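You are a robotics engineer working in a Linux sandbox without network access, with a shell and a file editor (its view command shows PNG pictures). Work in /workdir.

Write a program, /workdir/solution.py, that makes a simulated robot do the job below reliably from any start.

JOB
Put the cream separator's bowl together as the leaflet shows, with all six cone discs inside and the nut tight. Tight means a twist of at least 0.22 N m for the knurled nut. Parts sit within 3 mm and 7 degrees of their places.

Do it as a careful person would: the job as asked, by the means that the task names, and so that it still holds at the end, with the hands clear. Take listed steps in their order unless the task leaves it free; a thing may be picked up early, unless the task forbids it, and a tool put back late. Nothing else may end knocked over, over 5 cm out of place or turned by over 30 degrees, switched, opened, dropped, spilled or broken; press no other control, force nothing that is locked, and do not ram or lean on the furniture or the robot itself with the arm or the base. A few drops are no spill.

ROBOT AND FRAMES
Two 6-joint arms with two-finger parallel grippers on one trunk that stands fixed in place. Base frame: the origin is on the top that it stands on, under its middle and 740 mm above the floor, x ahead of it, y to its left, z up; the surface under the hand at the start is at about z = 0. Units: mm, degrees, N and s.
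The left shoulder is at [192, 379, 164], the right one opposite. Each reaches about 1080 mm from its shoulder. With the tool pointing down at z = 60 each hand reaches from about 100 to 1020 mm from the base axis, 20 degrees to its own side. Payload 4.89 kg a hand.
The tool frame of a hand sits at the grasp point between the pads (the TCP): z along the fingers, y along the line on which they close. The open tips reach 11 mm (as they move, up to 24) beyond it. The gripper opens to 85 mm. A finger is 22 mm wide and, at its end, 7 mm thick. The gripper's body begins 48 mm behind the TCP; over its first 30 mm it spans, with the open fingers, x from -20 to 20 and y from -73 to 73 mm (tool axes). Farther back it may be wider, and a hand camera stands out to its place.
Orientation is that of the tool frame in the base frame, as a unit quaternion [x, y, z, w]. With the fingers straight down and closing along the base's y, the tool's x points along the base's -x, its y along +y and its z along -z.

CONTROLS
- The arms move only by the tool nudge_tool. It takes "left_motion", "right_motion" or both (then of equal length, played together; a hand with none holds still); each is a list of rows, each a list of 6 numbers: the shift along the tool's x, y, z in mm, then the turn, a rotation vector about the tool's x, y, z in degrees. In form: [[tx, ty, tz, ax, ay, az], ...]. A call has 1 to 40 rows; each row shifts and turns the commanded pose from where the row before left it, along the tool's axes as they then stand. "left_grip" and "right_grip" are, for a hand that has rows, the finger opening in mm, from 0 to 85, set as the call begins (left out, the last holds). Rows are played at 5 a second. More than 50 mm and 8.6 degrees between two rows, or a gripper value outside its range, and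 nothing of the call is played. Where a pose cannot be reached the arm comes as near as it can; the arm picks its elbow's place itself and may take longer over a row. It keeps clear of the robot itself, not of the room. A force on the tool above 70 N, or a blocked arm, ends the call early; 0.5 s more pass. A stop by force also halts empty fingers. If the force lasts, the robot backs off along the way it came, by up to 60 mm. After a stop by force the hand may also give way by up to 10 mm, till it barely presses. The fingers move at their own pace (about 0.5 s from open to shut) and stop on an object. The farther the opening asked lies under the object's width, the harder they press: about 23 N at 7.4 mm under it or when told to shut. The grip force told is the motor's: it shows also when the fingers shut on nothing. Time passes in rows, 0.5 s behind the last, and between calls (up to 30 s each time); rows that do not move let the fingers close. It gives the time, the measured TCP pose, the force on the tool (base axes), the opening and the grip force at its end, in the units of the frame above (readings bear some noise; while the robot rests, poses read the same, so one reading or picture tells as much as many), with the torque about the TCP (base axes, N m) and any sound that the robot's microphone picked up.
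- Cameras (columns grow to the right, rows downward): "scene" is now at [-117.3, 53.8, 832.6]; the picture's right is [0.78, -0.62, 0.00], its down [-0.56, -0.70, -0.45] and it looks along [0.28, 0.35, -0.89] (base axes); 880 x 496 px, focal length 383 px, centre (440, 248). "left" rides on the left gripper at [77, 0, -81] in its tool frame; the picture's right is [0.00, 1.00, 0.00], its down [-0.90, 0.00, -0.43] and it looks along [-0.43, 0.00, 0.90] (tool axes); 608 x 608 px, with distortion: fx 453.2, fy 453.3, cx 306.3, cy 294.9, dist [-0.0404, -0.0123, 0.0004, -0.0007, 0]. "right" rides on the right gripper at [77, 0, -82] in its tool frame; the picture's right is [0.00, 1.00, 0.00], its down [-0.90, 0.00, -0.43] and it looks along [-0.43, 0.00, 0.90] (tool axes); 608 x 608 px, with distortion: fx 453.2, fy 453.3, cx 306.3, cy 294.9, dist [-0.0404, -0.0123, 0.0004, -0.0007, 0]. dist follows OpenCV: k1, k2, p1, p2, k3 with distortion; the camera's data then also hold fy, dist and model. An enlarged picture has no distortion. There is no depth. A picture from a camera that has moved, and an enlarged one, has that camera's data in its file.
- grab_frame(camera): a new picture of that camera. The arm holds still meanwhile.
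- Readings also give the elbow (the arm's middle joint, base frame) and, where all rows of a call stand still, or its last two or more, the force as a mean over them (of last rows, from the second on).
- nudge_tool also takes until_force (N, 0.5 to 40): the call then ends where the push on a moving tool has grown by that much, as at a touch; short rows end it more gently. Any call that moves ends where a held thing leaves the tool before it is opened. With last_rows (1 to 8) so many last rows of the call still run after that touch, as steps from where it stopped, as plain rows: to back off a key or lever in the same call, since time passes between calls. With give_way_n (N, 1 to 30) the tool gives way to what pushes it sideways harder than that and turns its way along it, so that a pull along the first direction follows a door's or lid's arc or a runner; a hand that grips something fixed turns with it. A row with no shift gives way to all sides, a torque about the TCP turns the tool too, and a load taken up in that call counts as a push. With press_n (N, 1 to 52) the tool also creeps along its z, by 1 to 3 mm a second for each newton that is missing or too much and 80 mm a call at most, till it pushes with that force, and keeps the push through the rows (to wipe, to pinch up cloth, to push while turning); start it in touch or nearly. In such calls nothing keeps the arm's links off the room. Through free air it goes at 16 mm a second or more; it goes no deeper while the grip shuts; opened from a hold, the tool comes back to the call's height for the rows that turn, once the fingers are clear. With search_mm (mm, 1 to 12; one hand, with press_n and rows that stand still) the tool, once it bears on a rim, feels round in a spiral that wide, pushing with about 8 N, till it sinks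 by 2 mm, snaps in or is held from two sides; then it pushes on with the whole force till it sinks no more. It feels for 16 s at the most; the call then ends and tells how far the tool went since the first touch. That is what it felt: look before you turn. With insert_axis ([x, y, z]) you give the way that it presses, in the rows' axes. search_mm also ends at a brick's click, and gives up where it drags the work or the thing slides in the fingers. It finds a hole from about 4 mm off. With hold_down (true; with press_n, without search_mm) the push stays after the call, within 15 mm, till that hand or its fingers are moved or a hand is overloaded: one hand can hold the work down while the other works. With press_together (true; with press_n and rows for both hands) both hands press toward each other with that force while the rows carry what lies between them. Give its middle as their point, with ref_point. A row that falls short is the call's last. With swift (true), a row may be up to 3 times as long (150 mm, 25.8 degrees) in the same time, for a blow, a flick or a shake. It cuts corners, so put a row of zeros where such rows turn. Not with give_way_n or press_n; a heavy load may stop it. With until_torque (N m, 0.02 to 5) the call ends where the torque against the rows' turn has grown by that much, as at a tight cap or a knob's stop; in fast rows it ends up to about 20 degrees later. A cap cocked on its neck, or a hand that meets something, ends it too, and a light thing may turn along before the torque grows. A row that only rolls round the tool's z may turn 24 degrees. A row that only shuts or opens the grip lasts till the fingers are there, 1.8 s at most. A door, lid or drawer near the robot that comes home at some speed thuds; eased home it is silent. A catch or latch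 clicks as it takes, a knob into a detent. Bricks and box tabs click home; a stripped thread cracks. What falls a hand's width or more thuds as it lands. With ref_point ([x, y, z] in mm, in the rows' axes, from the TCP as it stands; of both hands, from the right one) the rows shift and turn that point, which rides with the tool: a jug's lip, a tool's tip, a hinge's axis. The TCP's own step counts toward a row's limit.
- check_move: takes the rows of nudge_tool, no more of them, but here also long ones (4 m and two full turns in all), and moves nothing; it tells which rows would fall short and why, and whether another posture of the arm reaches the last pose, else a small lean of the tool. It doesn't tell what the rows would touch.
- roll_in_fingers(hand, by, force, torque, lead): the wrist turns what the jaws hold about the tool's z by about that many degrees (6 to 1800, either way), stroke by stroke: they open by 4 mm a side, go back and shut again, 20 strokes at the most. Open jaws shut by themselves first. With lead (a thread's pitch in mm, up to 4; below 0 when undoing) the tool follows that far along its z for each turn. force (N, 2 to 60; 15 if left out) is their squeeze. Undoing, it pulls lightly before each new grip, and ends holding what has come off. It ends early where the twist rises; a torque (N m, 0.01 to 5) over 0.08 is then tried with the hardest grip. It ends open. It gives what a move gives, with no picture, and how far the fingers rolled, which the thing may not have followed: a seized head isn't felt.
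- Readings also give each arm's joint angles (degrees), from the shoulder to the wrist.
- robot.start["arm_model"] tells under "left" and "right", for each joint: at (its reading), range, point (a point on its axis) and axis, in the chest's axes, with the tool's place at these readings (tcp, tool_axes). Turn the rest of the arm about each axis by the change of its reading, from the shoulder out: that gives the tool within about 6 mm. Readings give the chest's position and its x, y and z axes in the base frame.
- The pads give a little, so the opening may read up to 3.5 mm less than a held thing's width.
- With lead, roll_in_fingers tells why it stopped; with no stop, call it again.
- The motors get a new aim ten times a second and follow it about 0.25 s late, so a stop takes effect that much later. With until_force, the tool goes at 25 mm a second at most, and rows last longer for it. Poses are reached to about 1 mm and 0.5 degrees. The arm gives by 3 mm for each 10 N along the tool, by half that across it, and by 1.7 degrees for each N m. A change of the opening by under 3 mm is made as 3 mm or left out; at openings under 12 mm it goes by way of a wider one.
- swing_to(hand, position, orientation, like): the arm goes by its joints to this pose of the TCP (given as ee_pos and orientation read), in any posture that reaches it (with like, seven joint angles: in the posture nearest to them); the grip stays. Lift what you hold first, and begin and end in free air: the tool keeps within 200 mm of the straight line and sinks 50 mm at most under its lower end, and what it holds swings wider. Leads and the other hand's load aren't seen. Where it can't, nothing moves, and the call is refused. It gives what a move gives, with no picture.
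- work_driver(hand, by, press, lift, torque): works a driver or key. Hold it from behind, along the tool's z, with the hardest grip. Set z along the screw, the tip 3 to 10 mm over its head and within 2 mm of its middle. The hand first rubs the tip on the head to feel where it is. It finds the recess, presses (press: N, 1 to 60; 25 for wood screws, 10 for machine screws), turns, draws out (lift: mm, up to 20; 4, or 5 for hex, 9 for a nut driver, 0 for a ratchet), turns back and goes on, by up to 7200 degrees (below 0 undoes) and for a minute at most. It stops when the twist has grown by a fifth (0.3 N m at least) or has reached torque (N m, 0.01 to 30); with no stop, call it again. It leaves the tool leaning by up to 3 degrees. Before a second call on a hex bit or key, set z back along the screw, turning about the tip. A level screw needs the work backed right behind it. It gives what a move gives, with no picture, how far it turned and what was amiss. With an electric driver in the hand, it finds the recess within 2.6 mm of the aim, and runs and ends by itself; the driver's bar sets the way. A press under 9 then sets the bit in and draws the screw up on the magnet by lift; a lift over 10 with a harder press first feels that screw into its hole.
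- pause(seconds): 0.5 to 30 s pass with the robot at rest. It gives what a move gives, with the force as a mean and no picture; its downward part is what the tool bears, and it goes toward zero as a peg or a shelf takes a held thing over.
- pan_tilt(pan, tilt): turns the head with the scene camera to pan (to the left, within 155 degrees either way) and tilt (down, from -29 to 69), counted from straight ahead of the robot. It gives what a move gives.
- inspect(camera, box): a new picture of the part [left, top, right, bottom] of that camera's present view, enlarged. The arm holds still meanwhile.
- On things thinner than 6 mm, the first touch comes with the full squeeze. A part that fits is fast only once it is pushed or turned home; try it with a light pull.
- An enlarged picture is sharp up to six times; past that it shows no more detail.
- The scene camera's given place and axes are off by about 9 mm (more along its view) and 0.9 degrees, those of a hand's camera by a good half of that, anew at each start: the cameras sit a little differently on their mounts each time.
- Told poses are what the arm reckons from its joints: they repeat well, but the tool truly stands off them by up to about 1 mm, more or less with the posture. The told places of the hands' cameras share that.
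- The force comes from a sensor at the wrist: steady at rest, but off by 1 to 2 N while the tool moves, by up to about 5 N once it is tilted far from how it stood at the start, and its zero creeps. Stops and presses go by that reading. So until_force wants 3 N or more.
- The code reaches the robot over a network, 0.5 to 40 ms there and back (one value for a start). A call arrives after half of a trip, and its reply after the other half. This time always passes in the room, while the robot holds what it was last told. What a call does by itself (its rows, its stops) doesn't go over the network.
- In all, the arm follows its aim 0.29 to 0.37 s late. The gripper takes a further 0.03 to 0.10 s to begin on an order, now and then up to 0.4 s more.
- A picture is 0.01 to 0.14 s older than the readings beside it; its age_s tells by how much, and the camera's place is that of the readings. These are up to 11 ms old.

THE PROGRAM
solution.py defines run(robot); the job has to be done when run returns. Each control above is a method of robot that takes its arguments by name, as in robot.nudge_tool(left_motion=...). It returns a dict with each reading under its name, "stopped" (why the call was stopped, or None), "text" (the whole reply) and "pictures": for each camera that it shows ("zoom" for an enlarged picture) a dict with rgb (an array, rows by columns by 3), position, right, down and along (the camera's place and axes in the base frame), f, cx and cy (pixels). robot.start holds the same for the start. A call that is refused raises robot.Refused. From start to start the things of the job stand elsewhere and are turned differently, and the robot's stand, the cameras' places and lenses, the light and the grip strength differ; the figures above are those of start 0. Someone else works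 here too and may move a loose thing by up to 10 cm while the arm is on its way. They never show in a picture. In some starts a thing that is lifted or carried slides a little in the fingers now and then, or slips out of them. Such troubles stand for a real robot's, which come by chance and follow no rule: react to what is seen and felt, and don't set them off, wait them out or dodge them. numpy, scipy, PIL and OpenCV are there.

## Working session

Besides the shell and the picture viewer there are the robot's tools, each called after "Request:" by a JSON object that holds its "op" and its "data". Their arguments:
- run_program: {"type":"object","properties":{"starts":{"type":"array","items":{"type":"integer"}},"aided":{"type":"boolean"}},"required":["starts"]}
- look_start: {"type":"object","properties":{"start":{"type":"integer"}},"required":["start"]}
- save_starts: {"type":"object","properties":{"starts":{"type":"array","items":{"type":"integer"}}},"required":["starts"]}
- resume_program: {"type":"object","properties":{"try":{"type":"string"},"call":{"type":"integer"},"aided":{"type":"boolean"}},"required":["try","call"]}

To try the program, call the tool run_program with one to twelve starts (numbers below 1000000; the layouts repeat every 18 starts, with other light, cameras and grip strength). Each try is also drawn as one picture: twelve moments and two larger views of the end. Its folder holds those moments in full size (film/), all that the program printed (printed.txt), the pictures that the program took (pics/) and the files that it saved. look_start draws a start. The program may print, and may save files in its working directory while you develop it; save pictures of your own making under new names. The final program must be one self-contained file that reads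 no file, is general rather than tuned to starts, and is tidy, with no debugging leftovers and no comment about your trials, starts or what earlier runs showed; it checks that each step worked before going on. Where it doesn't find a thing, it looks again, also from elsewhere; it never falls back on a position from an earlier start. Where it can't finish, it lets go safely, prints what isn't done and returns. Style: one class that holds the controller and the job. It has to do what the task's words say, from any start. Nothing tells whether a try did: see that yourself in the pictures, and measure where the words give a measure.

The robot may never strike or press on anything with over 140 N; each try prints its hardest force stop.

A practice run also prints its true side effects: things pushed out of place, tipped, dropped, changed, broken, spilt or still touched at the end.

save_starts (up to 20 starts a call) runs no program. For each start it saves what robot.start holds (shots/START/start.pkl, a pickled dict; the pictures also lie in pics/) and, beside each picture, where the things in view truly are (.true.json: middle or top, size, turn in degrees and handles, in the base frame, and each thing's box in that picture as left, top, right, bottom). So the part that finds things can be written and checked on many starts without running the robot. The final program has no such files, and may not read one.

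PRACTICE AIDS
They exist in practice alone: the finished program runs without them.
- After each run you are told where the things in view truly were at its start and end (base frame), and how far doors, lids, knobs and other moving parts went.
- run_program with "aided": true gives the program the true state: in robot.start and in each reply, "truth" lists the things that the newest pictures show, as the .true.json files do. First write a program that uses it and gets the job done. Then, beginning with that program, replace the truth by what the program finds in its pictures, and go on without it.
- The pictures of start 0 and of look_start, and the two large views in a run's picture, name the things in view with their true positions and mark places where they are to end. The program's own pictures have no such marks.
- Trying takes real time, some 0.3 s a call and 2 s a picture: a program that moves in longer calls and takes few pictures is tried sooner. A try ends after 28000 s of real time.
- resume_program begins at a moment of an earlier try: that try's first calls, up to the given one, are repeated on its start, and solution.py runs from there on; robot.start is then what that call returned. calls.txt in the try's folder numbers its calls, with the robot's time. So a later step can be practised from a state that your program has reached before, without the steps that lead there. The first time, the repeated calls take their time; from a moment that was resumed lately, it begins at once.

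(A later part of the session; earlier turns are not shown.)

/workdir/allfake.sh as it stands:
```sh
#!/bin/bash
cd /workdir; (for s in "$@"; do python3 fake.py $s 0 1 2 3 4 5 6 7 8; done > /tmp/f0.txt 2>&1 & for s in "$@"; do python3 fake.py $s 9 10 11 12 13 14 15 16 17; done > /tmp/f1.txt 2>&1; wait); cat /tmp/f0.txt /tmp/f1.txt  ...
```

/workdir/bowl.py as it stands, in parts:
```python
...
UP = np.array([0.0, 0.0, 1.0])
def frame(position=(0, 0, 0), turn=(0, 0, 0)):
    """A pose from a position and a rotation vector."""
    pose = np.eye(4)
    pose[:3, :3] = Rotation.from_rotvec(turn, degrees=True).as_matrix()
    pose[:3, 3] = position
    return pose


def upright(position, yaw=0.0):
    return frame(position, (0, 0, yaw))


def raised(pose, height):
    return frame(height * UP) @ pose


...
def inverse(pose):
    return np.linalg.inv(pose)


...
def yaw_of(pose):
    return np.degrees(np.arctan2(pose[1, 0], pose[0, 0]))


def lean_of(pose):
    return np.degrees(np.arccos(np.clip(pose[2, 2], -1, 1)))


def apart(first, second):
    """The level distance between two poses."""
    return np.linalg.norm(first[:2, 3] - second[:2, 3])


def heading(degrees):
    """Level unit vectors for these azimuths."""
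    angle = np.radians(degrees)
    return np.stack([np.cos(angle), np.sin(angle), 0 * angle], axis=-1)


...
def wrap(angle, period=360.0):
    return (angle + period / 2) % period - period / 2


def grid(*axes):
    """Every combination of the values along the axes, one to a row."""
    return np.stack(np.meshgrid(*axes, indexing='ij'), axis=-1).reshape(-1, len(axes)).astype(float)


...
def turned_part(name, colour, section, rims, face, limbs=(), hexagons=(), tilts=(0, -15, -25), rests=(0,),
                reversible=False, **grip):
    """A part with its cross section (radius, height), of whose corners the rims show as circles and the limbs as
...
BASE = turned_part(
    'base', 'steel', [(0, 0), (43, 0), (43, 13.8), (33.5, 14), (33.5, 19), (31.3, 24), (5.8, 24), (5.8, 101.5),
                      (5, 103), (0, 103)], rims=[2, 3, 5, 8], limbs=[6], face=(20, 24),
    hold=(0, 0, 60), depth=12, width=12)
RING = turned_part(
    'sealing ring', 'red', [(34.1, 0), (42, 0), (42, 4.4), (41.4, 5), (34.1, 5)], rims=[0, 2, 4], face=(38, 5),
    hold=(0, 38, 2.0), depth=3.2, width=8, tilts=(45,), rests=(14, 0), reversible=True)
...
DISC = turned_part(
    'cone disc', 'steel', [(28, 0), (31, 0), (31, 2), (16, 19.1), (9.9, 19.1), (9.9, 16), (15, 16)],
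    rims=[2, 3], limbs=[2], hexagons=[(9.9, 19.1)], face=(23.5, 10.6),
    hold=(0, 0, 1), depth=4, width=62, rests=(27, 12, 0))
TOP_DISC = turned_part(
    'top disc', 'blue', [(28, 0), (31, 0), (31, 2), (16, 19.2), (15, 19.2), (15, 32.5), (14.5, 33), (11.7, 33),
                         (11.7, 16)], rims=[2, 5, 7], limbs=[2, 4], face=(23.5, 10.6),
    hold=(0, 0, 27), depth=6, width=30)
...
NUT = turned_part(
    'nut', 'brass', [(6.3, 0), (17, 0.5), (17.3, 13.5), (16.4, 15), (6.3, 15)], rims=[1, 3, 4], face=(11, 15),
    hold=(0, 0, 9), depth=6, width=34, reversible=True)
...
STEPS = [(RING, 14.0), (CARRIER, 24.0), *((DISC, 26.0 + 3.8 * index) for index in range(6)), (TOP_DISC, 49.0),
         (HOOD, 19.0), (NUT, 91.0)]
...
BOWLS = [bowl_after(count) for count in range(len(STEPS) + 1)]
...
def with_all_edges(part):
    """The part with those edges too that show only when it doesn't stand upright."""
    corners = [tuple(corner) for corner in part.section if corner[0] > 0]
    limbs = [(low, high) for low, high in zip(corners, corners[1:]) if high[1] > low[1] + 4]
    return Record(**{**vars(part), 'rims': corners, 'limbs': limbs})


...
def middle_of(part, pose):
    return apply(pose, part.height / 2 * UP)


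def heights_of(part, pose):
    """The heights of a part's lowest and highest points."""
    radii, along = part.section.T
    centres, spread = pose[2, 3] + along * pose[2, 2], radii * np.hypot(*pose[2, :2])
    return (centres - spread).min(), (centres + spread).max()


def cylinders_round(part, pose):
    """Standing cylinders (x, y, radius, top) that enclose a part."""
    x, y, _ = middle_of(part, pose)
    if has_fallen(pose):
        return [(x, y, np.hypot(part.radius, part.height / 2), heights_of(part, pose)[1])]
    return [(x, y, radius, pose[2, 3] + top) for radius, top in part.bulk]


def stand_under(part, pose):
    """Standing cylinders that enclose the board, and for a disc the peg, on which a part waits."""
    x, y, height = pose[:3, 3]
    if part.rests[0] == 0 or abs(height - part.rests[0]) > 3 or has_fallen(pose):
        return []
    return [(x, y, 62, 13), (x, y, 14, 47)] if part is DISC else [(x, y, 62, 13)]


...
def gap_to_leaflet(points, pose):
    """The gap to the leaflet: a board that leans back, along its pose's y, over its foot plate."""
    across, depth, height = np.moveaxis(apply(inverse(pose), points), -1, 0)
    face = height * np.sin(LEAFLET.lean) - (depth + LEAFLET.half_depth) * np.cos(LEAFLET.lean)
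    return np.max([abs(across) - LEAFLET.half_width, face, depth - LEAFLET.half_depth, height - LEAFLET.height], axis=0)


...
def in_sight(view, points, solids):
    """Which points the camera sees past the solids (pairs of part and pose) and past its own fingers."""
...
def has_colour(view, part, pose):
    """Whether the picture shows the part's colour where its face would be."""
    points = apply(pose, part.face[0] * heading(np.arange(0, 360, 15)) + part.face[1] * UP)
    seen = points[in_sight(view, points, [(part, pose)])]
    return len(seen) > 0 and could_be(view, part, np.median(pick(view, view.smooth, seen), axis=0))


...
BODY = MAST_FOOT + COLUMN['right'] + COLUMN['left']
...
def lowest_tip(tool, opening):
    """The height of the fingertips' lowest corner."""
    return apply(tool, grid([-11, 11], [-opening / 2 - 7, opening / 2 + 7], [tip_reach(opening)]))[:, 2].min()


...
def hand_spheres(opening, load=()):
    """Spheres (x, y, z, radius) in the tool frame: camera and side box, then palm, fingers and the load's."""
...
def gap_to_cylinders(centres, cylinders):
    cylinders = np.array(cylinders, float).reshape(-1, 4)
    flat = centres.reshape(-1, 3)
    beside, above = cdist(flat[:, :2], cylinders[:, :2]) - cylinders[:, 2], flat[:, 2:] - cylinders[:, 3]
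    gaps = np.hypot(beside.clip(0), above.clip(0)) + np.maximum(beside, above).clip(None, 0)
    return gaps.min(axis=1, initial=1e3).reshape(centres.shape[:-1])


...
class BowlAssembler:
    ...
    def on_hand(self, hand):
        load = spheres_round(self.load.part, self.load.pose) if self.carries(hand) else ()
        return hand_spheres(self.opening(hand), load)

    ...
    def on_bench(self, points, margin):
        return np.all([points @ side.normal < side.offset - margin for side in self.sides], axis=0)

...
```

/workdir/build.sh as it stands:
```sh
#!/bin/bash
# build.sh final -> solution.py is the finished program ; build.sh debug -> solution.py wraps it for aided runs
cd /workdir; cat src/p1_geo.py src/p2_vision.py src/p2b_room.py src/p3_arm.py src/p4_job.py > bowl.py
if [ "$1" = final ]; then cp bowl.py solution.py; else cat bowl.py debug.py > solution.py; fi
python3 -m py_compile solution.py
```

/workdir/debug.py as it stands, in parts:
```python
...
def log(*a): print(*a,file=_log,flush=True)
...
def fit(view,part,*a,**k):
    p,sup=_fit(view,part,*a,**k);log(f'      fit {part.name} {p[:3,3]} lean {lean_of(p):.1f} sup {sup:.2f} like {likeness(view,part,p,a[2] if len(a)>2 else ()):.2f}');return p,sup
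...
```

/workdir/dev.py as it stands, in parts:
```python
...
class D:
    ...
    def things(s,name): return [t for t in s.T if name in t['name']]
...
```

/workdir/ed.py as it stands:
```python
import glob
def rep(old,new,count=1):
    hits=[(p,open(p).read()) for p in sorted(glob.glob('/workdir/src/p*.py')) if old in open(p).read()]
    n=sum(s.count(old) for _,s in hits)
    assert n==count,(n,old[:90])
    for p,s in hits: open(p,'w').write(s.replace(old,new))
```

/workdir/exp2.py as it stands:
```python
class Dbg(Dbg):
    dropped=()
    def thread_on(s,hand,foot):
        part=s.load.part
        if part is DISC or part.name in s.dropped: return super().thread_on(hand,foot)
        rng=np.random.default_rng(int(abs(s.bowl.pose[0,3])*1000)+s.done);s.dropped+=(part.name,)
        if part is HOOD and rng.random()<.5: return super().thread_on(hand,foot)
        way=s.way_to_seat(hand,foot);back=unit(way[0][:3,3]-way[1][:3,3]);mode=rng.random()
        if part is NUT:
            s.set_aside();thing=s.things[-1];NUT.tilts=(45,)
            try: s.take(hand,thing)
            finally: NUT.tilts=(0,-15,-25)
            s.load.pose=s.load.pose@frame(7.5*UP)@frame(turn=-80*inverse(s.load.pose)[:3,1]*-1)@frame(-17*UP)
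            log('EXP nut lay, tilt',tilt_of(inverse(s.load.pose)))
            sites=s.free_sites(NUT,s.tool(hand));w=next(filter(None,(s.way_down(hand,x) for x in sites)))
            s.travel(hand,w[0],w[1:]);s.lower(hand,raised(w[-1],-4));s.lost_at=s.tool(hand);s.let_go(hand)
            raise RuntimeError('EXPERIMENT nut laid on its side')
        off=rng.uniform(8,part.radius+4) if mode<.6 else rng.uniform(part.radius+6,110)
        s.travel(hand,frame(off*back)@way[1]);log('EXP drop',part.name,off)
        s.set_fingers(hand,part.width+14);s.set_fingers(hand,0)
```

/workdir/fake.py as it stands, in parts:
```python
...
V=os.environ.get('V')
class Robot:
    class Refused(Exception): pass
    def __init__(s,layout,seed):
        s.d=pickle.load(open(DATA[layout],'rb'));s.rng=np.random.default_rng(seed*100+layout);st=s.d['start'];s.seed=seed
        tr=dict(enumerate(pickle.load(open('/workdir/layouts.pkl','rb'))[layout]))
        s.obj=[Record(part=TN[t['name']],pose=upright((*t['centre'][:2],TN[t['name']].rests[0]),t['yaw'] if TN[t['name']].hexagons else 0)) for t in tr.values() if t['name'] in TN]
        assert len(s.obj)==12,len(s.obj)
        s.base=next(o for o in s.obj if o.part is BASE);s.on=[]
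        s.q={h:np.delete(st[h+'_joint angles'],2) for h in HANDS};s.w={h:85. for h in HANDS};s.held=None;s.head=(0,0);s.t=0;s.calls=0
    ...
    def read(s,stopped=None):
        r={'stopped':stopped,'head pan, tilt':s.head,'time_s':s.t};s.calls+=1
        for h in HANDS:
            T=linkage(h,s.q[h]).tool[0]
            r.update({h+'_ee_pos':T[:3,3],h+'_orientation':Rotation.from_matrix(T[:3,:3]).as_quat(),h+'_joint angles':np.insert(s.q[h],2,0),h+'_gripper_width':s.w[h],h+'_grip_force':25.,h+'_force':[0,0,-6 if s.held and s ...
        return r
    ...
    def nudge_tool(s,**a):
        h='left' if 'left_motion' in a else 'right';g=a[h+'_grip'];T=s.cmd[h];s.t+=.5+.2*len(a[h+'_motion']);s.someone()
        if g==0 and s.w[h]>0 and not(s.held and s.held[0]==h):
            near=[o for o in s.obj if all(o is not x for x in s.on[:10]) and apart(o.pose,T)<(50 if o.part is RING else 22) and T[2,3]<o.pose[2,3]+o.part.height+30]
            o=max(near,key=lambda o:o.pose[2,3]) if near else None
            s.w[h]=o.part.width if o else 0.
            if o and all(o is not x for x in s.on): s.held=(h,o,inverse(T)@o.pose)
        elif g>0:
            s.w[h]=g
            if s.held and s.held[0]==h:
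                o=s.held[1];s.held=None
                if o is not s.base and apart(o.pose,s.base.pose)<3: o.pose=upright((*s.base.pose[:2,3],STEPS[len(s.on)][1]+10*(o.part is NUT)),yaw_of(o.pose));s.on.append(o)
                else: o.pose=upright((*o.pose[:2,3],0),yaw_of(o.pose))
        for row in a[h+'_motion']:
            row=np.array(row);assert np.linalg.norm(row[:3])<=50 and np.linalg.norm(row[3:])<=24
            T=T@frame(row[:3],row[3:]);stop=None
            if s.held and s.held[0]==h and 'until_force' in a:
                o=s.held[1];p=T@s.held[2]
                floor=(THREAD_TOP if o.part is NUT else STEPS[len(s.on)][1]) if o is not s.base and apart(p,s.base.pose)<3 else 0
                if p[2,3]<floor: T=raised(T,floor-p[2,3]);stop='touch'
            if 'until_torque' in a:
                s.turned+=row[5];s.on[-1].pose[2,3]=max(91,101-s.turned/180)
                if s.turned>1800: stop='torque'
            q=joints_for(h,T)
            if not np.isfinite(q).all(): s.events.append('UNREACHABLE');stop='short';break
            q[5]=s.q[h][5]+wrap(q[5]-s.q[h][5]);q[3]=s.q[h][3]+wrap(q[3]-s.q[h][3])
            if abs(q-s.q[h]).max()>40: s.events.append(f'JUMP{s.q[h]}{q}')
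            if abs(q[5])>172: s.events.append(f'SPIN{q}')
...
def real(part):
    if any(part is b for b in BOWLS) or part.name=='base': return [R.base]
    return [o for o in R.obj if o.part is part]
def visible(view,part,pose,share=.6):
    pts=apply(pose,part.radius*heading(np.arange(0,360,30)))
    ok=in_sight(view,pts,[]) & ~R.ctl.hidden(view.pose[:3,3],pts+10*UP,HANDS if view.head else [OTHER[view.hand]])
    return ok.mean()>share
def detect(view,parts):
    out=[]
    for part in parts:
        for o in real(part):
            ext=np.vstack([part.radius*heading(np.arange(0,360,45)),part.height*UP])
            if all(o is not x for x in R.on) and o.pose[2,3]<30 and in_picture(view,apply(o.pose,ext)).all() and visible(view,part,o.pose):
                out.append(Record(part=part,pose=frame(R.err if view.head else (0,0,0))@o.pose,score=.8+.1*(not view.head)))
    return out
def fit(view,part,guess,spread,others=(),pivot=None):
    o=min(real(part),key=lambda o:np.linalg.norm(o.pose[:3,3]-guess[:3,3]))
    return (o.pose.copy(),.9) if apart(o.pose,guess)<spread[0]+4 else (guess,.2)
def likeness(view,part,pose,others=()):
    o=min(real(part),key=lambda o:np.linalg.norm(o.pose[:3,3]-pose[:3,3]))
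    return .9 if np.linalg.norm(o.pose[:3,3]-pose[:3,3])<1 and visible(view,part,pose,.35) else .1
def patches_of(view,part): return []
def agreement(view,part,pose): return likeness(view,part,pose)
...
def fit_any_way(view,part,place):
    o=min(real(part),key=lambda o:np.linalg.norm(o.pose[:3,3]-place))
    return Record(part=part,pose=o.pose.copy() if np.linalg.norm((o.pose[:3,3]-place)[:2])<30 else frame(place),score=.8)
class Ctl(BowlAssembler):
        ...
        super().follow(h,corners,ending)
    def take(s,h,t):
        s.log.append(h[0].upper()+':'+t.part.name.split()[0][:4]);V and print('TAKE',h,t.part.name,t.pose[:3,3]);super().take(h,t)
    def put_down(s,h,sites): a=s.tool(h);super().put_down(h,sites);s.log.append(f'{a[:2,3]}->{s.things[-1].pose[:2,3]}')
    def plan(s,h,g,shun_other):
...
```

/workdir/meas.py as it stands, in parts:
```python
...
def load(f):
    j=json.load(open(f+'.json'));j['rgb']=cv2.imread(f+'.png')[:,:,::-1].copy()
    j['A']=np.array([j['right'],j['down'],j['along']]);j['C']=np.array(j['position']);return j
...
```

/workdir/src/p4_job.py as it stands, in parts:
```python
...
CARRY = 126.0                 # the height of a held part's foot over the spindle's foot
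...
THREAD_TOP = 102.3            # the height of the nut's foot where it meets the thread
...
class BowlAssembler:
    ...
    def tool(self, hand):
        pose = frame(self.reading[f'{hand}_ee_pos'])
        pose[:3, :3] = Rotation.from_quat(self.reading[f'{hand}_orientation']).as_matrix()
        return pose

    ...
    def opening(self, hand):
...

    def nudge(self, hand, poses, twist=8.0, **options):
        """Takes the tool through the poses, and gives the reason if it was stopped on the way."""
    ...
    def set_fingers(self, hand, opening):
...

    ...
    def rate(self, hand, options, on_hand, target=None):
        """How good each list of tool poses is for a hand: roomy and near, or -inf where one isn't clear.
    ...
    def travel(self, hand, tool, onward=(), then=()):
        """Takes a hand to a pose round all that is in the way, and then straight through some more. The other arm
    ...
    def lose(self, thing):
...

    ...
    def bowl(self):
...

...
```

```bash
cd /workdir && cat > e1.py <<'E'
from ed import rep
# ---- parts
rep('''def turned_part(name, colour, section, rims, face, limbs=(), hexagons=(), tilts=(0, -15, -25), rests=(0,),
                reversible=False, **grip):''','''def turned_part(name, colour, section, rims, face, limbs=(), hexagons=(), tilts=(0, -15, -25), rests=(0,),
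                lying=90, reversible=False, **grip):''')
rep('''    return Record(name=name, colour=colour, face=face, hexagons=hexagons, radius=radius, height=height, bulk=bulk,
                  section=np.array(section),
                  rims=[section[i] for i in rims], limbs=[(section[i], section[i + 1]) for i in limbs],
                  solid=cv2.erode(solid, np.ones((3, 3), np.uint8)), tilts=tilts, rests=rests, reversible=reversible, **grip)
''','''    return Record(name=name, colour=colour, face=face, hexagons=hexagons, radius=radius, height=height, bulk=bulk,
                  rims=[section[i] for i in rims], limbs=[(section[i], section[i + 1]) for i in limbs],
                  section=np.array(section), solid=cv2.erode(solid, np.ones((3, 3), np.uint8)),
                  tilts=tilts, rests=rests, lying=lying, reversible=reversible, **grip)


def altered(part, **changes):
    return Record(**{**vars(part), **changes})
''')
rep('''# the tool at one of the `tilts`. `rests` are the heights at which it may wait on the bench.''',
'''# the tool at one of the `tilts`. `rests` are the heights at which it may wait on the bench, and `lying` is its lean
# when it lies on its side. A `reversible` part looks the same either way up.''')
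rep("hold=(0, 0, 34.5), depth=12, width=19)","hold=(0, 0, 34.5), depth=12, width=19, lying=114)")
rep("hold=(0, 0, 27), depth=6, width=30)","hold=(0, 0, 27), depth=6, width=30, lying=117)")
rep("hold=(0, 0, 64.5), depth=7.5, width=41)","hold=(0, 0, 64.5), depth=7.5, width=41, lying=97)")
rep("    bowl = Record(**vars(BASE))\n","    bowl = altered(BASE)\n")
rep("return Record(**{**vars(bowl), 'rims': [(6.5, 73)], 'limbs': [], 'hexagons': [(7.8, 73), (9.5, 69)]})","return altered(bowl, rims=[(6.5, 73)], limbs=[], hexagons=[(7.8, 73), (9.5, 69)])")
rep("return Record(**{**vars(bowl), 'rims': BASE.rims[-1:], 'limbs': BASE.limbs})","return altered(bowl, rims=BASE.rims[-1:], limbs=BASE.limbs)")
rep("return Record(**{**vars(part), 'rims': corners, 'limbs': limbs})","return altered(part, rims=corners, limbs=limbs)")
rep('''def has_fallen(pose):''','''def turned_over(part, pose):
    return pose @ frame(part.height * UP, (180, 0, 0))


def has_fallen(pose):''')
rep('''def has_colour(view, part, pose):''','''def has_colour(view, part, pose, others=()):''')
rep("seen = points[in_sight(view, points, [(part, pose)])]","seen = points[in_sight(view, points, [(part, pose), *others])]")
# ---- grips
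rep('''def tilt_of(tool):
    """How far a tool leans its camera over the fingertips."""
    return np.degrees(np.arcsin(tool[2, 0]))
''','''def by_the_rim(part):
    """A part as it is handled from its foot's side, in the frame that it has when turned over."""
    return altered(part, hold=(0, 0, part.height - 1), depth=7, width=2 * part.radius)


def tilt_of(tool):
    """How far a tool leans its camera over the fingertips."""
    return np.degrees(np.arctan2(tool[2, 0], -tool[2, 2]))
''')
E
python3 e1.py; grep -n "\.width" src/p4_job.py | cut -c1-150
```

```text
79:        if self.load and self.opening(self.hand) < self.load.part.width - 5:
545:        tips = np.array([lowest_tip(grasp, part.width + 7) for grasp in grasps])
552:        ratings = self.rate(hand, options, hand_spheres(part.width + 14), frame((*middle_of(part, pose)[:2], low)))
570:            PALM_LIMIT + abs(tilt_of(above)) / 3 - above[2, 3], foot + 3 - lowest_tip(above, part.width)]
580:        return np.isfinite(self.rate(hand, options, hand_spheres(part.width + 14), site)).mean()
596:        self.grip[hand] = part.width + 14.0
613:        if abs(self.opening(hand) - part.width) > 4:
622:        self.set_fingers(hand, part.width + (6 if part is RING else 12))
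648:            tool = raised(stance @ grip, -min(heights_of(part, stance)[0], lowest_tip(stance @ grip, part.width)))
706:        ratings = self.rate(hand, options, hand_spheres(part.width + 12), bowl)
780:        tool = pointing_down(self.bowl.pose[:3, 3] + (height + tip_reach(NUT.width)) * UP, 0)
808:        self.set_fingers(hand, NUT.width + 12)
814:        if abs(self.opening(hand) - NUT.width) > 4:
851:        expected = NUT.width * np.cos(np.radians(22.5 - abs(wrap(spins - trials[:, None], 45))))
865:            clear = self.tool(hand)[2, 3] - tip_reach(NUT.width) > self.nut_foot + 0.8
868:                self.set_fingers(hand, NUT.width + 12)
```

```bash
cd /workdir && cat > e2.py <<'E'
from ed import rep
rep('''def grip_on(part, yaw, tilt):
    """The tool's pose in the frame of a part that it holds. Tilted fingers take it near their lower corner."""
''','''def width_at(part, tilt):
    return 2 * part.radius if abs(tilt) > FROM_BELOW else part.width


def grip_on(part, yaw, tilt):
    """The tool's pose in the frame of a part that it holds. Tilted fingers take it near their lower corner."""
    if abs(tilt) > FROM_BELOW:
        by_the_rim = altered(part, hold=(0, 0, part.height - 1), depth=7, width=width_at(part, tilt))
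        return turned_over(part, np.eye(4)) @ grip_on(by_the_rim, yaw, wrap(tilt - 180))
''')
rep('''def by_the_rim(part):
    """A part as it is handled from its foot's side, in the frame that it has when turned over."""
    return altered(part, hold=(0, 0, part.height - 1), depth=7, width=2 * part.radius)


''','')
rep('''CAMERA_MOUNT = frame((77, 0, -81.4), (0, -25.5, 0)) @ frame(turn=(0, 0, 90))
''','''CAMERA_MOUNT = frame((77, 0, -81.4), (0, -25.5, 0)) @ frame(turn=(0, 0, 90))
FROM_BELOW = 97.0   # the tilt from which the tool comes at a part from its foot's side, and takes it by the rim
''')
rep("self.opening(self.hand) < self.load.part.width - 5:","self.opening(self.hand) < self.load.width - 5:")
rep('''        any_tilt = has_fallen(pose) or part is RING and self.troubles > 1
        yaws, tilts = grid(np.arange(0, 360, 10), np.arange(-90, 91, 15) if any_tilt else part.tilts).T
        grasps = np.array([pose @ grip_on(part, yaw, tilt) for yaw, tilt in zip(yaws, tilts)])
        tips = np.array([lowest_tip(grasp, part.width + 7) for grasp in grasps])
''','''        any_tilt = has_fallen(pose) or part is RING and self.troubles > 1
        tilts = [tilt for tilt in range(-165, 181, 15) if width_at(part, tilt) < 70] if any_tilt else part.tilts
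        yaws, tilts = grid(np.arange(0, 360, 10), tilts).T
        grasps = np.array([pose @ grip_on(part, yaw, tilt) for yaw, tilt in zip(yaws, tilts)])
        widths = np.array([width_at(part, tilt) for tilt in tilts])
        tips = np.array([lowest_tip(grasp, width + 7) for grasp, width in zip(grasps, widths)])
''')
rep('''        options = [[grasp @ frame(-max(100, (grasp[2, 3] - 150) / min(grasp[2, 2], -0.4)) * UP),
                    raised(grasp, top + 28 - tip), grasp, raised(grasp, CARRY - low)]
                   for grasp, tip in zip(grasps, tips + rises)]
        ratings = self.rate(hand, options, hand_spheres(part.width + 14), frame((*middle_of(part, pose)[:2], low)))
''','''        options = np.array([[grasp @ frame(-max(100, (grasp[2, 3] - 150) / min(grasp[2, 2], -0.4)) * UP),
                             raised(grasp, top + 28 - tip), grasp, raised(grasp, CARRY - low)]
                            for grasp, tip in zip(grasps, tips + rises)])
        ratings, place = np.full(len(options), -np.inf), frame((*middle_of(part, pose)[:2], low))
        possible = (rises <= 5) & (grasps[:, 2, 2] < -0.3)
        for width in set(widths[possible]):
            these = possible & (widths == width)
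            ratings[these] = self.rate(hand, options[these], hand_spheres(width + 14), place)
''')
rep('''        ratings[rises > 5] = -np.inf
''','')
rep('''        if self.troubles and thing is not self.bowl and not stand_under(part, thing.pose):''',
'''        if self.troubles and apart(thing.pose, self.bowl.pose) > 15 and not stand_under(part, thing.pose):''')
rep('''        self.travel(hand, look, [over, grasp, lifted], then=[over])
''','''        width = width_at(part, tilt_of(inverse(thing.pose) @ grasp))
        self.grip[hand] = width + 14.0
        self.travel(hand, look, [over, grasp, lifted], then=[over])
''')
rep("        if abs(self.opening(hand) - part.width) > 4:\n            raise RuntimeError(f'the fingers shut","        if abs(self.opening(hand) - width) > 4:\n            raise RuntimeError(f'the fingers shut")
rep("Record(part=part, pose=inverse(self.tool(hand)) @ thing.pose, troubles=0)","Record(part=part, pose=inverse(self.tool(hand)) @ thing.pose, width=width, troubles=0)")
rep('''        part, self.load = self.load.part, None
        self.set_fingers(hand, part.width + (6 if part is RING else 12))
''','''        load, self.load = self.load, None
        self.set_fingers(hand, load.width + (6 if load.part is RING else 12))
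''')
rep('''        """The tool's poses that stand the load on a site, or None. A part that is held from its side may be set
        down leaning, and then drops onto its foot."""
        part, grip = self.load.part, inverse(self.load.pose)
        tilt, options = tilt_of(grip), []
        leans, yaws = grid(np.arange(0, np.clip(abs(tilt) - 27, 1, 46), 15), np.arange(0, 360, 20)).T
        for lean, yaw in zip(leans, yaws):
            stance = site @ upright((0, 0, 0), yaw) @ frame(turn=-np.sign(tilt) * lean * grip[:3, 1])
            tool = raised(stance @ grip, -min(heights_of(part, stance)[0], lowest_tip(stance @ grip, part.width)))
''','''        """The tool's poses that set the load on a site as near to upright as its grip allows, or None. Held from its
        side, a part may be set down leaning, and drops onto its foot; held from below, it is laid on its side."""
        part, grip = self.load.part, inverse(self.load.pose)
        tilt, options = tilt_of(grip), []
        if abs(tilt) <= FROM_BELOW:
            leans = np.arange(0, np.clip(abs(tilt) - 27, 1, 46), 15)
        else:
            leans = (part.lying, part.lying + 15) if abs(tilt) < part.lying + 58 else (180,)
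        leans, yaws = grid(leans, np.arange(0, 360, 20)).T
        for lean, yaw in zip(leans, yaws):
            stance = upright(site[:3, 3], yaw) @ frame(turn=-np.copysign(lean, tilt) * grip[:3, 1])
            stance = stance @ frame(-part.height / 2 * UP)
            tool = raised(stance @ grip, -min(heights_of(part, stance)[0], lowest_tip(stance @ grip, self.load.width)))
''')
rep('''                    raise RuntimeError(f'the {part.name} met something on its way down')
                pose = self.tool(hand) @ self.load.pose
                self.things.append(Record(part=part, pose=upright((*pose[:2, 3], 0), yaw_of(pose)), score=2.0))
''','''                    self.fixtures.append((*site[:2, 3], part.radius, 20))
                    raise RuntimeError(f'the {part.name} met something on its way down')
                pose = self.tool(hand) @ self.load.pose
                pose = upright((*pose[:2, 3], 0), yaw_of(pose)) if lean_of(pose) < 60 else pose
                self.things.append(Record(part=part, pose=pose, score=2.0))
''')
rep('''        """Stands the load on the first of the sites''','''        """Sets the load on the first of the sites''')
rep('''        part, tool = self.load.part, view.tool
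        for spread in ((3, 3, 3, 7, 7), (9, 9, 9, 22, 22)):
            pose, support = fit(view, part, tool @ self.load.pose, spread, pivot=inverse(self.load.pose)[:3, 3])
            if support > 0.55:
                self.load.pose = inverse(tool) @ pose
''','''        part, guess = self.load.part, view.tool @ self.load.pose
        shape = with_all_edges(part) if lean_of(guess) > 60 else part
        for spread in ((3, 3, 3, 7, 7), (9, 9, 9, 22, 22)):
            pose, support = fit(view, shape, guess, spread, pivot=inverse(self.load.pose)[:3, 3])
            if support > 0.55:
                self.load.pose = inverse(view.tool) @ pose
''')
# ring colour
rep('''            pose = poses[np.argmax(scores)]
            offset = pose''','''            if part is RING:   # the base has much the same edges
                scores *= [has_colour(view, part, pose, others) for pose in poses]
            pose = poses[np.argmax(scores)]
            offset = pose''')
# study keeps the sign
rep('''        """Finds out from two sides how a part lies that may have fallen, and forgets it if it isn't there."""
        part, views, poses = thing.part, [], [thing.pose]
''','''        """Finds out from two sides how a part lies that may have fallen, and forgets it if it isn't there.
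        Which end of a reversible part is its top stays as it was thought to be."""
        part, views, poses = thing.part, [], [thing.pose]
''')
rep('''            self.lose(thing)
        thing.score = 2.0
''','''            self.lose(thing)
        if part.reversible and thing.pose[:3, 2] @ poses[0][:3, 2] < -0.5:
            thing.pose = turned_over(part, thing.pose)
        thing.score = 2.0
''')
# nut
rep('''        turned = self.tool(hand)
        self.nudge(hand, [raised(turned, rise)''','''        turned = self.tool(hand)
        if (turned @ self.load.pose)[2, 3] < THREAD_TOP - 6:
            self.load.pose = turned_over(NUT, self.load.pose)
            raise RuntimeError('the nut slid over the thread, as it does when it is upside down')
        self.nudge(hand, [raised(turned, rise)''')
rep('''        for _ in range(3):
            if self.load and self.load.part is BOWLS''','''        for _ in range(5):
            if self.load and self.load.part is BOWLS''')
rep('''        if not seated:
            if self.nut_foot is None:''','''        if not seated or part is NUT and self.nut_foot is None:
            if self.nut_foot is None:''')
E
python3 e2.py && ./build.sh debug && grep -n "nut_foot" src/p4_job.py | head -30
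```

```text
37:        self.nut_foot = None    # the nut's height on the thread
793:        self.lost_at, self.nut_foot = self.bowl.pose, None
854:        self.nut_foot = THREAD_TOP - PITCH * swing / 360
859:            self.regrip_nut(hand, first, self.nut_foot + 4)
861:            self.nut_foot = max(seat, self.nut_foot - PITCH * angle / 360)
862:            if stopped and self.nut_foot < seat + 2:
863:                self.nut_foot = seat
872:            self.regrip_nut(hand, spin, self.nut_foot + 4)
883:            zero = self.regrip_nut(hand, self.find_flats(hand, first), self.nut_foot + 7)
888:            clear = self.tool(hand)[2, 3] - tip_reach(NUT.width) > self.nut_foot + 0.8
927:        if self.nut_foot is not None:
928:            pose, as_reckoned = self.find_last_part(self.hand, NUT, self.nut_foot)
929:            self.nut_foot = self.nut_foot if as_reckoned else pose[2, 3]
933:        if not seated or part is NUT and self.nut_foot is None:
934:            if self.nut_foot is None:
```

```bash
cd /workdir && python3 - <<'E'
s=open('fake.py').read()
def rp(a,b):
    global s
    assert s.count(a)==1,a
    s=s.replace(a,b)
rp("apart(o.pose,T)<(50 if o.part is RING else 22) and T[2,3]<o.pose[2,3]+o.part.height+30]","apart(o.pose,T)<(50 if o.part is RING else 22+30*has_fallen(o.pose)) and T[2,3]<heights_of(o.part,o.pose)[1]+30]")
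rp("s.w[h]=o.part.width if o else 0.","s.w[h]=width_at(o.part,tilt_of(inverse(o.pose)@T)) if o else 0.")
rp("                else: o.pose=upright((*o.pose[:2,3],0),yaw_of(o.pose))","                else: o.pose=settle(o.part,o.pose)")
rp("floor=(THREAD_TOP if o.part is NUT else STEPS[len(s.on)][1]) if o is not s.base and apart(p,s.base.pose)<3 else 0\n                if p[2,3]<floor: T=raised(T,floor-p[2,3]);stop='touch'",
"floor=(THREAD_TOP if o.part is NUT and p[2,2]>0 else STEPS[len(s.on)][1]) if o is not s.base and apart(p,s.base.pose)<3 else 0\n                low=heights_of(o.part,p)[0]\n                if low<floor: T=raised(T,floor-low);stop='touch'\n            if s.held and 'press_n' in a and s.held[1].pose[2,2]<0: T=raised(T,91-heights_of(NUT,T@s.held[2])[0])")
rp("class Robot:","""def settle(part,pose,lean=None,az=None):
    m=middle_of(part,pose)
    if lean is None:
        l=lean_of(pose);lean=0 if l<62 else 180 if l>part.lying+24 else part.lying;az=np.degrees(np.arctan2(pose[1,2],pose[0,2]))+90
    if lean==0: return upright((*m[:2],0),yaw_of(pose))
    p=frame(m,lean*heading(az))@frame(-part.height/2*UP);return raised(p,-heights_of(part,p)[0])
def seen_as(o): return turned_over(o.part,o.pose) if o.part.reversible and o.pose[2,2]<-.01 else o.pose.copy()
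class Robot:""")
rp("o.pose[2,3]<30 and in_picture","o.pose[2,3]<30 and lean_of(seen_as(o))<5 and in_picture")
rp("frame(R.err if view.head else (0,0,0))@o.pose","frame(R.err if view.head else (0,0,0))@seen_as(o)")
rp("    return (o.pose.copy(),.9) if apart(o.pose,guess)<spread[0]+4 else (guess,.2)","    p=same(o,guess)\n    return (p,.9) if apart(p,guess)<spread[0]+4 else (guess,.2)\ndef same(o,guess): return turned_over(o.part,o.pose) if o.part.reversible and o.pose[:3,2]@guess[:3,2]<0 else o.pose.copy()")
rp("return .9 if np.linalg.norm(o.pose[:3,3]-pose[:3,3])<1 and","return .9 if np.linalg.norm(same(o,pose)[:3,3]-pose[:3,3])<1 and")
rp("def patches_of(view,part): return []","def has_colour(*a): return True\ndef patches_of(view,part): return [middle_of(part,o.pose) for o in real(part) if all(o is not x for x in R.on) and visible(view,part,o.pose)]")
rp("pose=o.pose.copy() if np.linalg.norm((o.pose[:3,3]-place)[:2])<30 else frame(place)","pose=seen_as(o) if np.linalg.norm((middle_of(part,o.pose)-place)[:2])<30 else frame(place)")
rp("    return [o for o in R.obj if o.part is part]","    return [o for o in R.obj if o.part.name==part.name]")
rp("    def take(s,h,t):","""    dropped=()
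    def thread_on(s,h,foot):
        o=R.held[1];part=o.part
        if not os.environ.get('DROP') or part is DISC or part.name in s.dropped: return super().thread_on(h,foot)
        s.dropped+=(part.name,);rng=R.rng;share=rng.random()
        cyl=[k for x in R.obj if x is not o and all(x is not y for y in R.on) for k in cylinders_round(x.part,x.pose)+stand_under(x.part,x.pose)]+s.fixtures+BODY
        lean=0 if part is RING else rng.choice([part.lying,part.lying,180] if part in(NUT,TOP_DISC) else [part.lying,0])
        while True:
            p=(share*o.pose[:3,3]+(1-share)*R.base.pose[:3,3]+rng.normal(0,55,3))*[1,1,0];r=np.hypot(part.radius,part.height/2*(lean>0))
            if gap_to_cylinders(p[None],cyl)[0]>r and gap_to_leaflet(p[None],s.leaflet)[0]>r+5 and s.on_bench(p[None],30)[0]: break
        o.pose=settle(part,upright(p),lean,rng.uniform(0,360));R.held=None;R.w[h]=0.;s.log.append(f'DROP{p[:2]}{lean}')
        s.set_fingers(h,0)
    def take(s,h,t):""")
rp("s.log.append(h[0].upper()+':'+t.part.name.split()[0][:4]);","t.part is DISC and os.environ.get('DROP') or s.log.append(h[0].upper()+':'+t.part.name.split()[0][:4]);")
rp("s.log.append(f'{a[:2,3]}->{s.things[-1].pose[:2,3]}')","s.log.append(f'->{s.things[-1].pose[:2,3]}{lean_of(s.things[-1].pose):.0f}')")
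open('fake.py','w').write(s)
E
sed -i 's/grep -v "^The bowl is\\|^Not done"/grep -v "^The bowl is\\|^Not done\\|slipped out of"/; s/cut -c1-260/cut -c1-330/' allfake.sh; time DROP=1 timeout 570 python3 fake.py 0 0 2 4 | cut -c1-400
```

```text
Step 1: the sealing ring slipped out of the fingers.
Step 2: the disc carrier slipped out of the fingers.
Step 9: the top disc slipped out of the fingers.
Step 9: neither hand can get the top disc onto the spindle.
Step 10: the hood slipped out of the fingers.
Step 11: the nut slipped out of the fingers.
The bowl is together and the nut is tight.
== L0 seed0 done 11 sim 709 calls 449 cpu 18 ? ? L:seal DROP[237. 435.]0 L:seal L:disc DROP[286. 556.]0 ? L:disc L:top DROP[287. 271.]180 L:top ->[305. 246.]117 L:top ->[300. 225.]117 L:top ->[295. 234.]117 L:top ->[295. 254.]117 L:top ->[300. 208.]0 L:top L:hood DROP[186. 340.]0 ? L:hood L:nut DROP[246. 216.]90 ? L:nut ->[281. 221.]0 L:nut []
Step 1: the sealing ring slipped out of the fingers.
Step 2: the disc carrier slipped out of the fingers.
Step 9: the top disc slipped out of the fingers.
Step 10: the hood slipped out of the fingers.
Step 11: the nut slipped out of the fingers.
The bowl is together and the nut is tight.
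== L2 seed0 done 11 sim 535 calls 374 cpu 15 ? R:seal DROP[266.  -2.]0 R:seal R:disc DROP[272.  30.]0 R:disc R:top DROP[ 185. -106.]117 R:top ->[186. -85.]0 R:top R:hood DROP[174. -94.]0 R:hood R:nut DROP[256.   6.]90 R:nut ->[238.  -1.]0 R:nut []
Step 1: the sealing ring slipped out of the fingers.
Step 2: the disc carrier slipped out of the fingers.
Step 9: the top disc slipped out of the fingers.
Step 9: neither hand can get the top disc onto the spindle.
Step 10: the hood slipped out of the fingers.
Step 10: the fingers shut on 0 mm, not on the hood.
Step 10: the fingers shut on 0 mm, not on the hood.
Step 10: the fingers shut on 0 mm, not on the hood.
Step 10: the fingers shut on 0 mm, not on the hood.
Step 10: the fingers shut on 0 mm, not on the hood.
Step 10: the fingers shut on 0 mm, not on the hood.
Step 10: the fingers shut on 0 mm, not on the hood.
Step 10: the fingers shut on 0 mm, not on the hood.
Step 10: the fingers shut on 0 mm, not on the hood.
Step 10: the fingers shut on 0 mm, not on the hood.
Step 10: the fingers shut on 0 mm, not on the hood.
Not done: hood, nut
== L4 seed0 done 9 sim 850 calls 476 cpu 86 ? ? ? ? R:base ->[220. -20.]0 R:seal DROP[177. 228.]0 R:seal R:disc DROP[304.  22.]114 R:disc ->[343. 157.]0 R:disc L:top DROP[169.  54.]117 ? L:top ->[131.  51.]117 L:top ->[131.  51.]117 L:top ->[131.  51.]117 L:top ->[131.  51.]117 L:top ->[131.  51.]117 L:top ->[135.  54.]117 L:top ->[147.  49.]0 L:top L:hood DROP[ 86. 110.]97 ? R:hood R:hood R:hood 
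real	1m59.089s
user	1m56.630s
sys	0m1.996s
```

```bash
cd /workdir && cat > e3.py <<'E'
from ed import rep
rep('''        side, a part may be set down leaning, and drops onto its foot; held from below, it is laid on its side."""
        part, grip = self.load.part, inverse(self.load.pose)
        tilt, options = tilt_of(grip), []
        if abs(tilt) <= FROM_BELOW:
            leans = np.arange(0, np.clip(abs(tilt) - 27, 1, 46), 15)
        else:
            leans = (part.lying, part.lying + 15) if abs(tilt) < part.lying + 58 else (180,)
''','''        side, a part may be set down leaning, and drops onto its foot. Held from below, it is laid on its side or at
        least so that there is room for a next grip from farther up."""
        part, grip = self.load.part, inverse(self.load.pose)
        tilt, options, next_grips = tilt_of(grip), [], []
        if abs(tilt) <= FROM_BELOW:
            leans = np.arange(0, np.clip(abs(tilt) - 27, 1, 46), 15)
        else:
            leans, next_tilt = ((part.lying, part.lying + 15), 90) if abs(tilt) < part.lying + 58 else ((180,), 135)
            next_grips = [grip_on(part, np.degrees(np.arctan2(-grip[0, 1], grip[1, 1])), np.copysign(next_tilt, tilt))]
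''')
rep('''            options.append([raised(tool, CARRY), raised(tool, 50), tool])
        ratings = self.rate(hand, options, self.on_hand(hand), site) - leans
        return options[ratings.argmax()] if np.isfinite(ratings.max()) else None
''','''            options.append([raised(tool, CARRY), raised(tool, 50), tool])
            options[-1] += [tool @ self.load.pose @ next_grip for next_grip in next_grips]
        ratings = self.rate(hand, options, self.on_hand(hand), site) - leans
        return options[ratings.argmax()][:3] if np.isfinite(ratings.max()) else None
''')
E
python3 e3.py; sed -i 's/22+30\*has_fallen/22+55*has_fallen/' fake.py; (DROP=1 timeout 3000 ./allfake.sh 0 > /tmp/drop0.txt 2>&1 &) ; sleep 570; cat /tmp/f0.txt /tmp/f1.txt | grep -v "^The bowl is\|^Not done\|slipped out of" | uniq -c | cut -c1-420
```

```text
      1 == L0 seed0 done 11 sim 634 calls 407 cpu 16 ? ? L:seal DROP[237. 435.]0 L:seal L:disc DROP[286. 556.]0 ? L:disc L:top DROP[287. 271.]180 L:top ->[309. 271.]117 L:top ->[287. 231.]0 L:top L:hood DROP[186. 340.]0 ? L:hood L:nut DROP[246. 216.]90 ? L:nut ->[281. 221.]0 L:nut []
      1 Step 1: neither hand can get at the sealing ring.
      1 Step 11: the nut slid over the thread, as it does when it is upside down.
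      1 == L1 seed0 done 11 sim 755 calls 475 cpu 31 ? L:seal DROP[227. 225.]0 ? L:seal L:disc DROP[221. 294.]114 L:disc ->[120. 128.]0 L:disc L:top DROP[185. 220.]117 L:top ->[107. 133.]117 L:top ->[127. 144.]0 L:top L:hood DROP[230. 271.]97 L:hood ^185 ->[120. 160.]0 L:hood L:nut DROP[217. 247.]180 ? L:nut ->[140. 140.]0 L:nut ^178 ->[240. 220.]180 L:nut ->[234. 216.]90 L:nut ->[240. 215.]0 L:nut []
      1 == L2 seed0 done 11 sim 535 calls 374 cpu 14 ? R:seal DROP[266.  -2.]0 R:seal R:disc DROP[272.  30.]0 R:disc R:top DROP[ 185. -106.]117 R:top ->[186. -85.]0 R:top R:hood DROP[174. -94.]0 R:hood R:nut DROP[256.   6.]90 R:nut ->[238.  -1.]0 R:nut []
      1 == L3 seed0 done 11 sim 665 calls 439 cpu 18 ? R:seal DROP[209.  22.]0 R:seal R:disc DROP[163. 186.]0 ? R:disc L:top DROP[193.  46.]117 L:top ->[203.  54.]117 L:top ->[196.  13.]0 L:top L:hood DROP[ 386. -180.]97 L:hood ^182 ->[ 360. -220.]0 L:hood L:nut DROP[262.  77.]90 L:nut ->[246.  36.]90 L:nut ->[240.  36.]0 L:nut []
      1 Step 9: neither hand can get the top disc onto the spindle.
      1 == L4 seed0 done 11 sim 882 calls 528 cpu 129 ? ? ? ? R:base ->[220. -20.]0 R:seal DROP[177. 228.]0 R:seal R:disc DROP[304.  22.]114 R:disc ->[343. 157.]0 R:disc L:top DROP[169.  54.]117 ? L:top ->[135.  54.]117 L:top ->[135.  54.]117 L:top ->[135.  54.]117 L:top ->[135.  54.]117 L:top ->[135.  54.]117 L:top ^468 ^468 ->[140.  28.]0 L:top L:hood DROP[ 86. 110.]97 ? R:hood ->[ 60. 140.]0 L:hood L:nut DROP[376.
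      1 Step 11: the nut slid over the thread, as it does when it is upside down.
      1 Step 11: neither hand can get the nut onto the spindle.
      1 == L5 seed0 done 11 sim 867 calls 520 cpu 31 ? ? R:seal DROP[240. 256.]0 R:seal R:disc DROP[201. 203.]0 R:disc R:top DROP[228. 234.]117 ? R:top ->[215. 226.]117 R:top ->[230. 266.]0 R:top R:hood DROP[190. 236.]97 R:hood ->[182. 240.]0 R:hood R:nut DROP[224.  -8.]180 R:nut ^178 ->[260. 220.]180 R:nut ->[240. 260.]180 R:nut ->[260. 260.]180 R:nut ->[260. 260.]180 R:nut ->[260. 260.]180 L:nut ->[276. 274.]105 R:
      1 Step 11: the nut slid over the thread, as it does when it is upside down.
      1 Step 11: the right hand was short.
      1 While backing off: the right hand was short.
      1 == L6 seed0 done 11 sim 984 calls 583 cpu 70 ? ? L:seal DROP[384. 191.]0 ? L:seal R:disc DROP[262. 313.]114 R:disc ->[257. 334.]114 R:disc ^192 ->[232. 320.]0 R:disc R:top DROP[198. 332.]180 ? R:top ->[209. 331.]117 R:top ->[180. 288.]0 R:top R:hood DROP[199. -10.]97 ? R:hood ^177 ->[155.  28.]0 R:hood R:nut ->[ 60. 200.]0 R:nut DROP[154. 210.]180 ? R:nut ^178 ->[240. 300.]180 R:nut ->[240. 300.]180 R:nut L:n
      1 Step 11: the nut slid over the thread, as it does when it is upside down.
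      1 == L7 seed0 done 11 sim 786 calls 493 cpu 22 ? ? R:seal DROP[366.  73.]0 ? R:seal R:disc DROP[226. 316.]0 R:disc R:top DROP[133.  89.]117 ? R:top ->[126. 125.]0 R:top R:hood DROP[176. 214.]97 R:hood ->[184. 211.]0 R:hood R:nut ->[ 60. 120.]0 L:nut DROP[161. 131.]180 ? L:nut ^178 ->[360. 220.]180 L:nut ->[361. 213.]90 L:nut ->[356. 194.]90 L:nut ->[362. 221.]0 L:nut []
      1 == L8 seed0 done 11 sim 738 calls 467 cpu 23 ? R:base ->[120. 120.]0 R:seal DROP[141.  -7.]0 R:seal R:disc DROP[257. 301.]114 R:disc ->[219. 312.]114 R:disc ->[209. 301.]114 R:disc ->[178. 300.]114 R:disc ->[232. 300.]0 R:disc L:top DROP[ 56. 168.]117 R:top ^179 ->[188. 301.]0 R:top R:hood DROP[114. 265.]97 R:hood ^218 ->[149. 280.]0 R:hood R:nut DROP[145.  42.]90 R:nut ->[141.  19.]0 R:nut []
      1 Step 11: the nut slid over the thread, as it does when it is upside down.
      1 == L9 seed0 done 11 sim 758 calls 476 cpu 29 ? ? L:seal DROP[138.  -6.]0 L:seal L:disc DROP[261. 227.]0 ? L:disc R:top DROP[192. 211.]117 ? R:top ->[160. 188.]0 R:top R:hood DROP[222. 301.]97 R:hood ^189 ->[249. 262.]0 R:hood R:nut DROP[255. 225.]180 R:nut ^178 ->[260. 220.]180 R:nut ->[260. 220.]180 R:nut ->[252. 220.]90 R:nut ->[255. 222.]0 R:nut []
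      1 Step 11: the nut slid over the thread, as it does when it is upside down.
      1 Step 11: neither hand can get the nut onto the spindle.
      1 == L10 seed0 done 11 sim 861 calls 529 cpu 28 ? ? ? R:seal DROP[ 361. -192.]0 ? R:seal R:disc DROP[194. -74.]0 ? R:disc R:top DROP[111.  68.]180 R:top ^179 ->[115.  46.]117 R:top ->[117.  88.]0 R:top R:hood DROP[ 316. -296.]97 R:hood ^177 ->[ 360. -260.]0 R:hood R:nut DROP[369.  41.]180 R:nut ^178 ->[200. -20.]180 R:nut ->[200. -20.]180 R:nut ->[200. -20.]180 R:nut ->[200. -20.]180 R:nut ->[200. -20.]180 L:nu
      1 == L11 seed0 done 11 sim 682 calls 439 cpu 23 ? R:seal DROP[344.  80.]0 ? L:seal R:disc DROP[372. 170.]0 R:disc L:top DROP[152. 159.]117 ? L:top ->[154. 165.]117 L:top ^205 ->[121. 156.]0 L:top L:hood DROP[403. 181.]97 ? L:hood ^213 ->[229. 302.]0 L:hood R:nut DROP[185. 227.]90 R:nut ->[180. 200.]0 R:nut []
      1 == L12 seed0 done 11 sim 584 calls 389 cpu 39 R:seal DROP[195. 327.]0 R:seal R:disc DROP[ 97. 285.]0 R:disc L:top DROP[376. 220.]117 L:top ->[386. 205.]0 L:top L:hood DROP[192. 224.]0 L:hood R:nut DROP[ 87. 276.]90 ? R:nut ->[102. 260.]0 R:nut []
      1 Step 11: the nut slid over the thread, as it does when it is upside down.
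      1 == L13 seed0 done 11 sim 721 calls 441 cpu 17 ? R:seal DROP[ 340. -109.]0 R:seal R:disc DROP[283. 144.]0 R:disc L:top DROP[181.  68.]117 L:top ->[149.  64.]0 L:top L:hood DROP[ 208. -114.]0 L:hood L:nut DROP[174.  57.]180 L:nut ^178 ->[240. 120.]180 L:nut ->[240. 112.]90 L:nut ->[235.  94.]90 L:nut ->[242. 120.]0 L:nut []
      2 Step 2: the right hand has no room to look.
      1 == L14 seed0 done 11 sim 660 calls 425 cpu 33 ? R:seal DROP[106. 134.]0 R:seal R:disc DROP[188. 499.]0 ? R:disc R:disc L:disc R:top DROP[136. 266.]117 ? R:top ->[126. 265.]117 R:top ->[162. 249.]0 R:top R:hood DROP[326. -24.]0 R:hood R:nut DROP[126. 281.]90 ? R:nut ->[141. 276.]0 R:nut []
      1 == L15 seed0 done 11 sim 653 calls 433 cpu 20 ? ? R:seal DROP[359. 132.]0 L:seal L:disc DROP[385. 167.]114 L:disc ->[152. 160.]0 L:disc L:top DROP[330. -59.]117 ? L:top ->[311. -89.]117 L:top ->[272. -57.]0 L:top R:hood DROP[201. 237.]0 R:hood R:nut DROP[203. 241.]90 ? R:nut ->[195. 260.]0 R:nut []
      1 == L16 seed0 done 11 sim 677 calls 432 cpu 23 ? ? R:seal DROP[290. 492.]0 ? L:seal R:base ->[360. 200.]0 R:disc DROP[162. 218.]0 R:disc L:top DROP[208. 315.]117 R:top ->[185. 300.]117 R:top ->[228. 300.]0 R:top R:hood DROP[220. 237.]0 R:hood R:nut DROP[279. 281.]90 ? R:nut ->[277. 278.]0 R:nut []
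      1 Step 11: the nut slid over the thread, as it does when it is upside down.
      1 Step 11: neither hand can get the nut onto the spindle.
      1 == L17 seed0 done 11 sim 937 calls 553 cpu 40 ? R:seal DROP[ 43. 185.]0 R:seal R:disc DROP[242. 203.]114 R:disc ^183 ->[223. 220.]0 R:disc R:base ->[220. 220.]0 L:top DROP[128. 183.]180 ? L:top ->[116. 192.]132 L:top ->[120. 152.]0 L:top L:hood DROP[ 75. 134.]97 R:hood ^179 ->[100. 160.]0 R:hood L:nut DROP[205. 303.]180 R:nut ^178 ->[200. 300.]180 R:nut ->[180. 300.]180 R:nut ->[180. 300.]180 R:nut ->[100. 24
```

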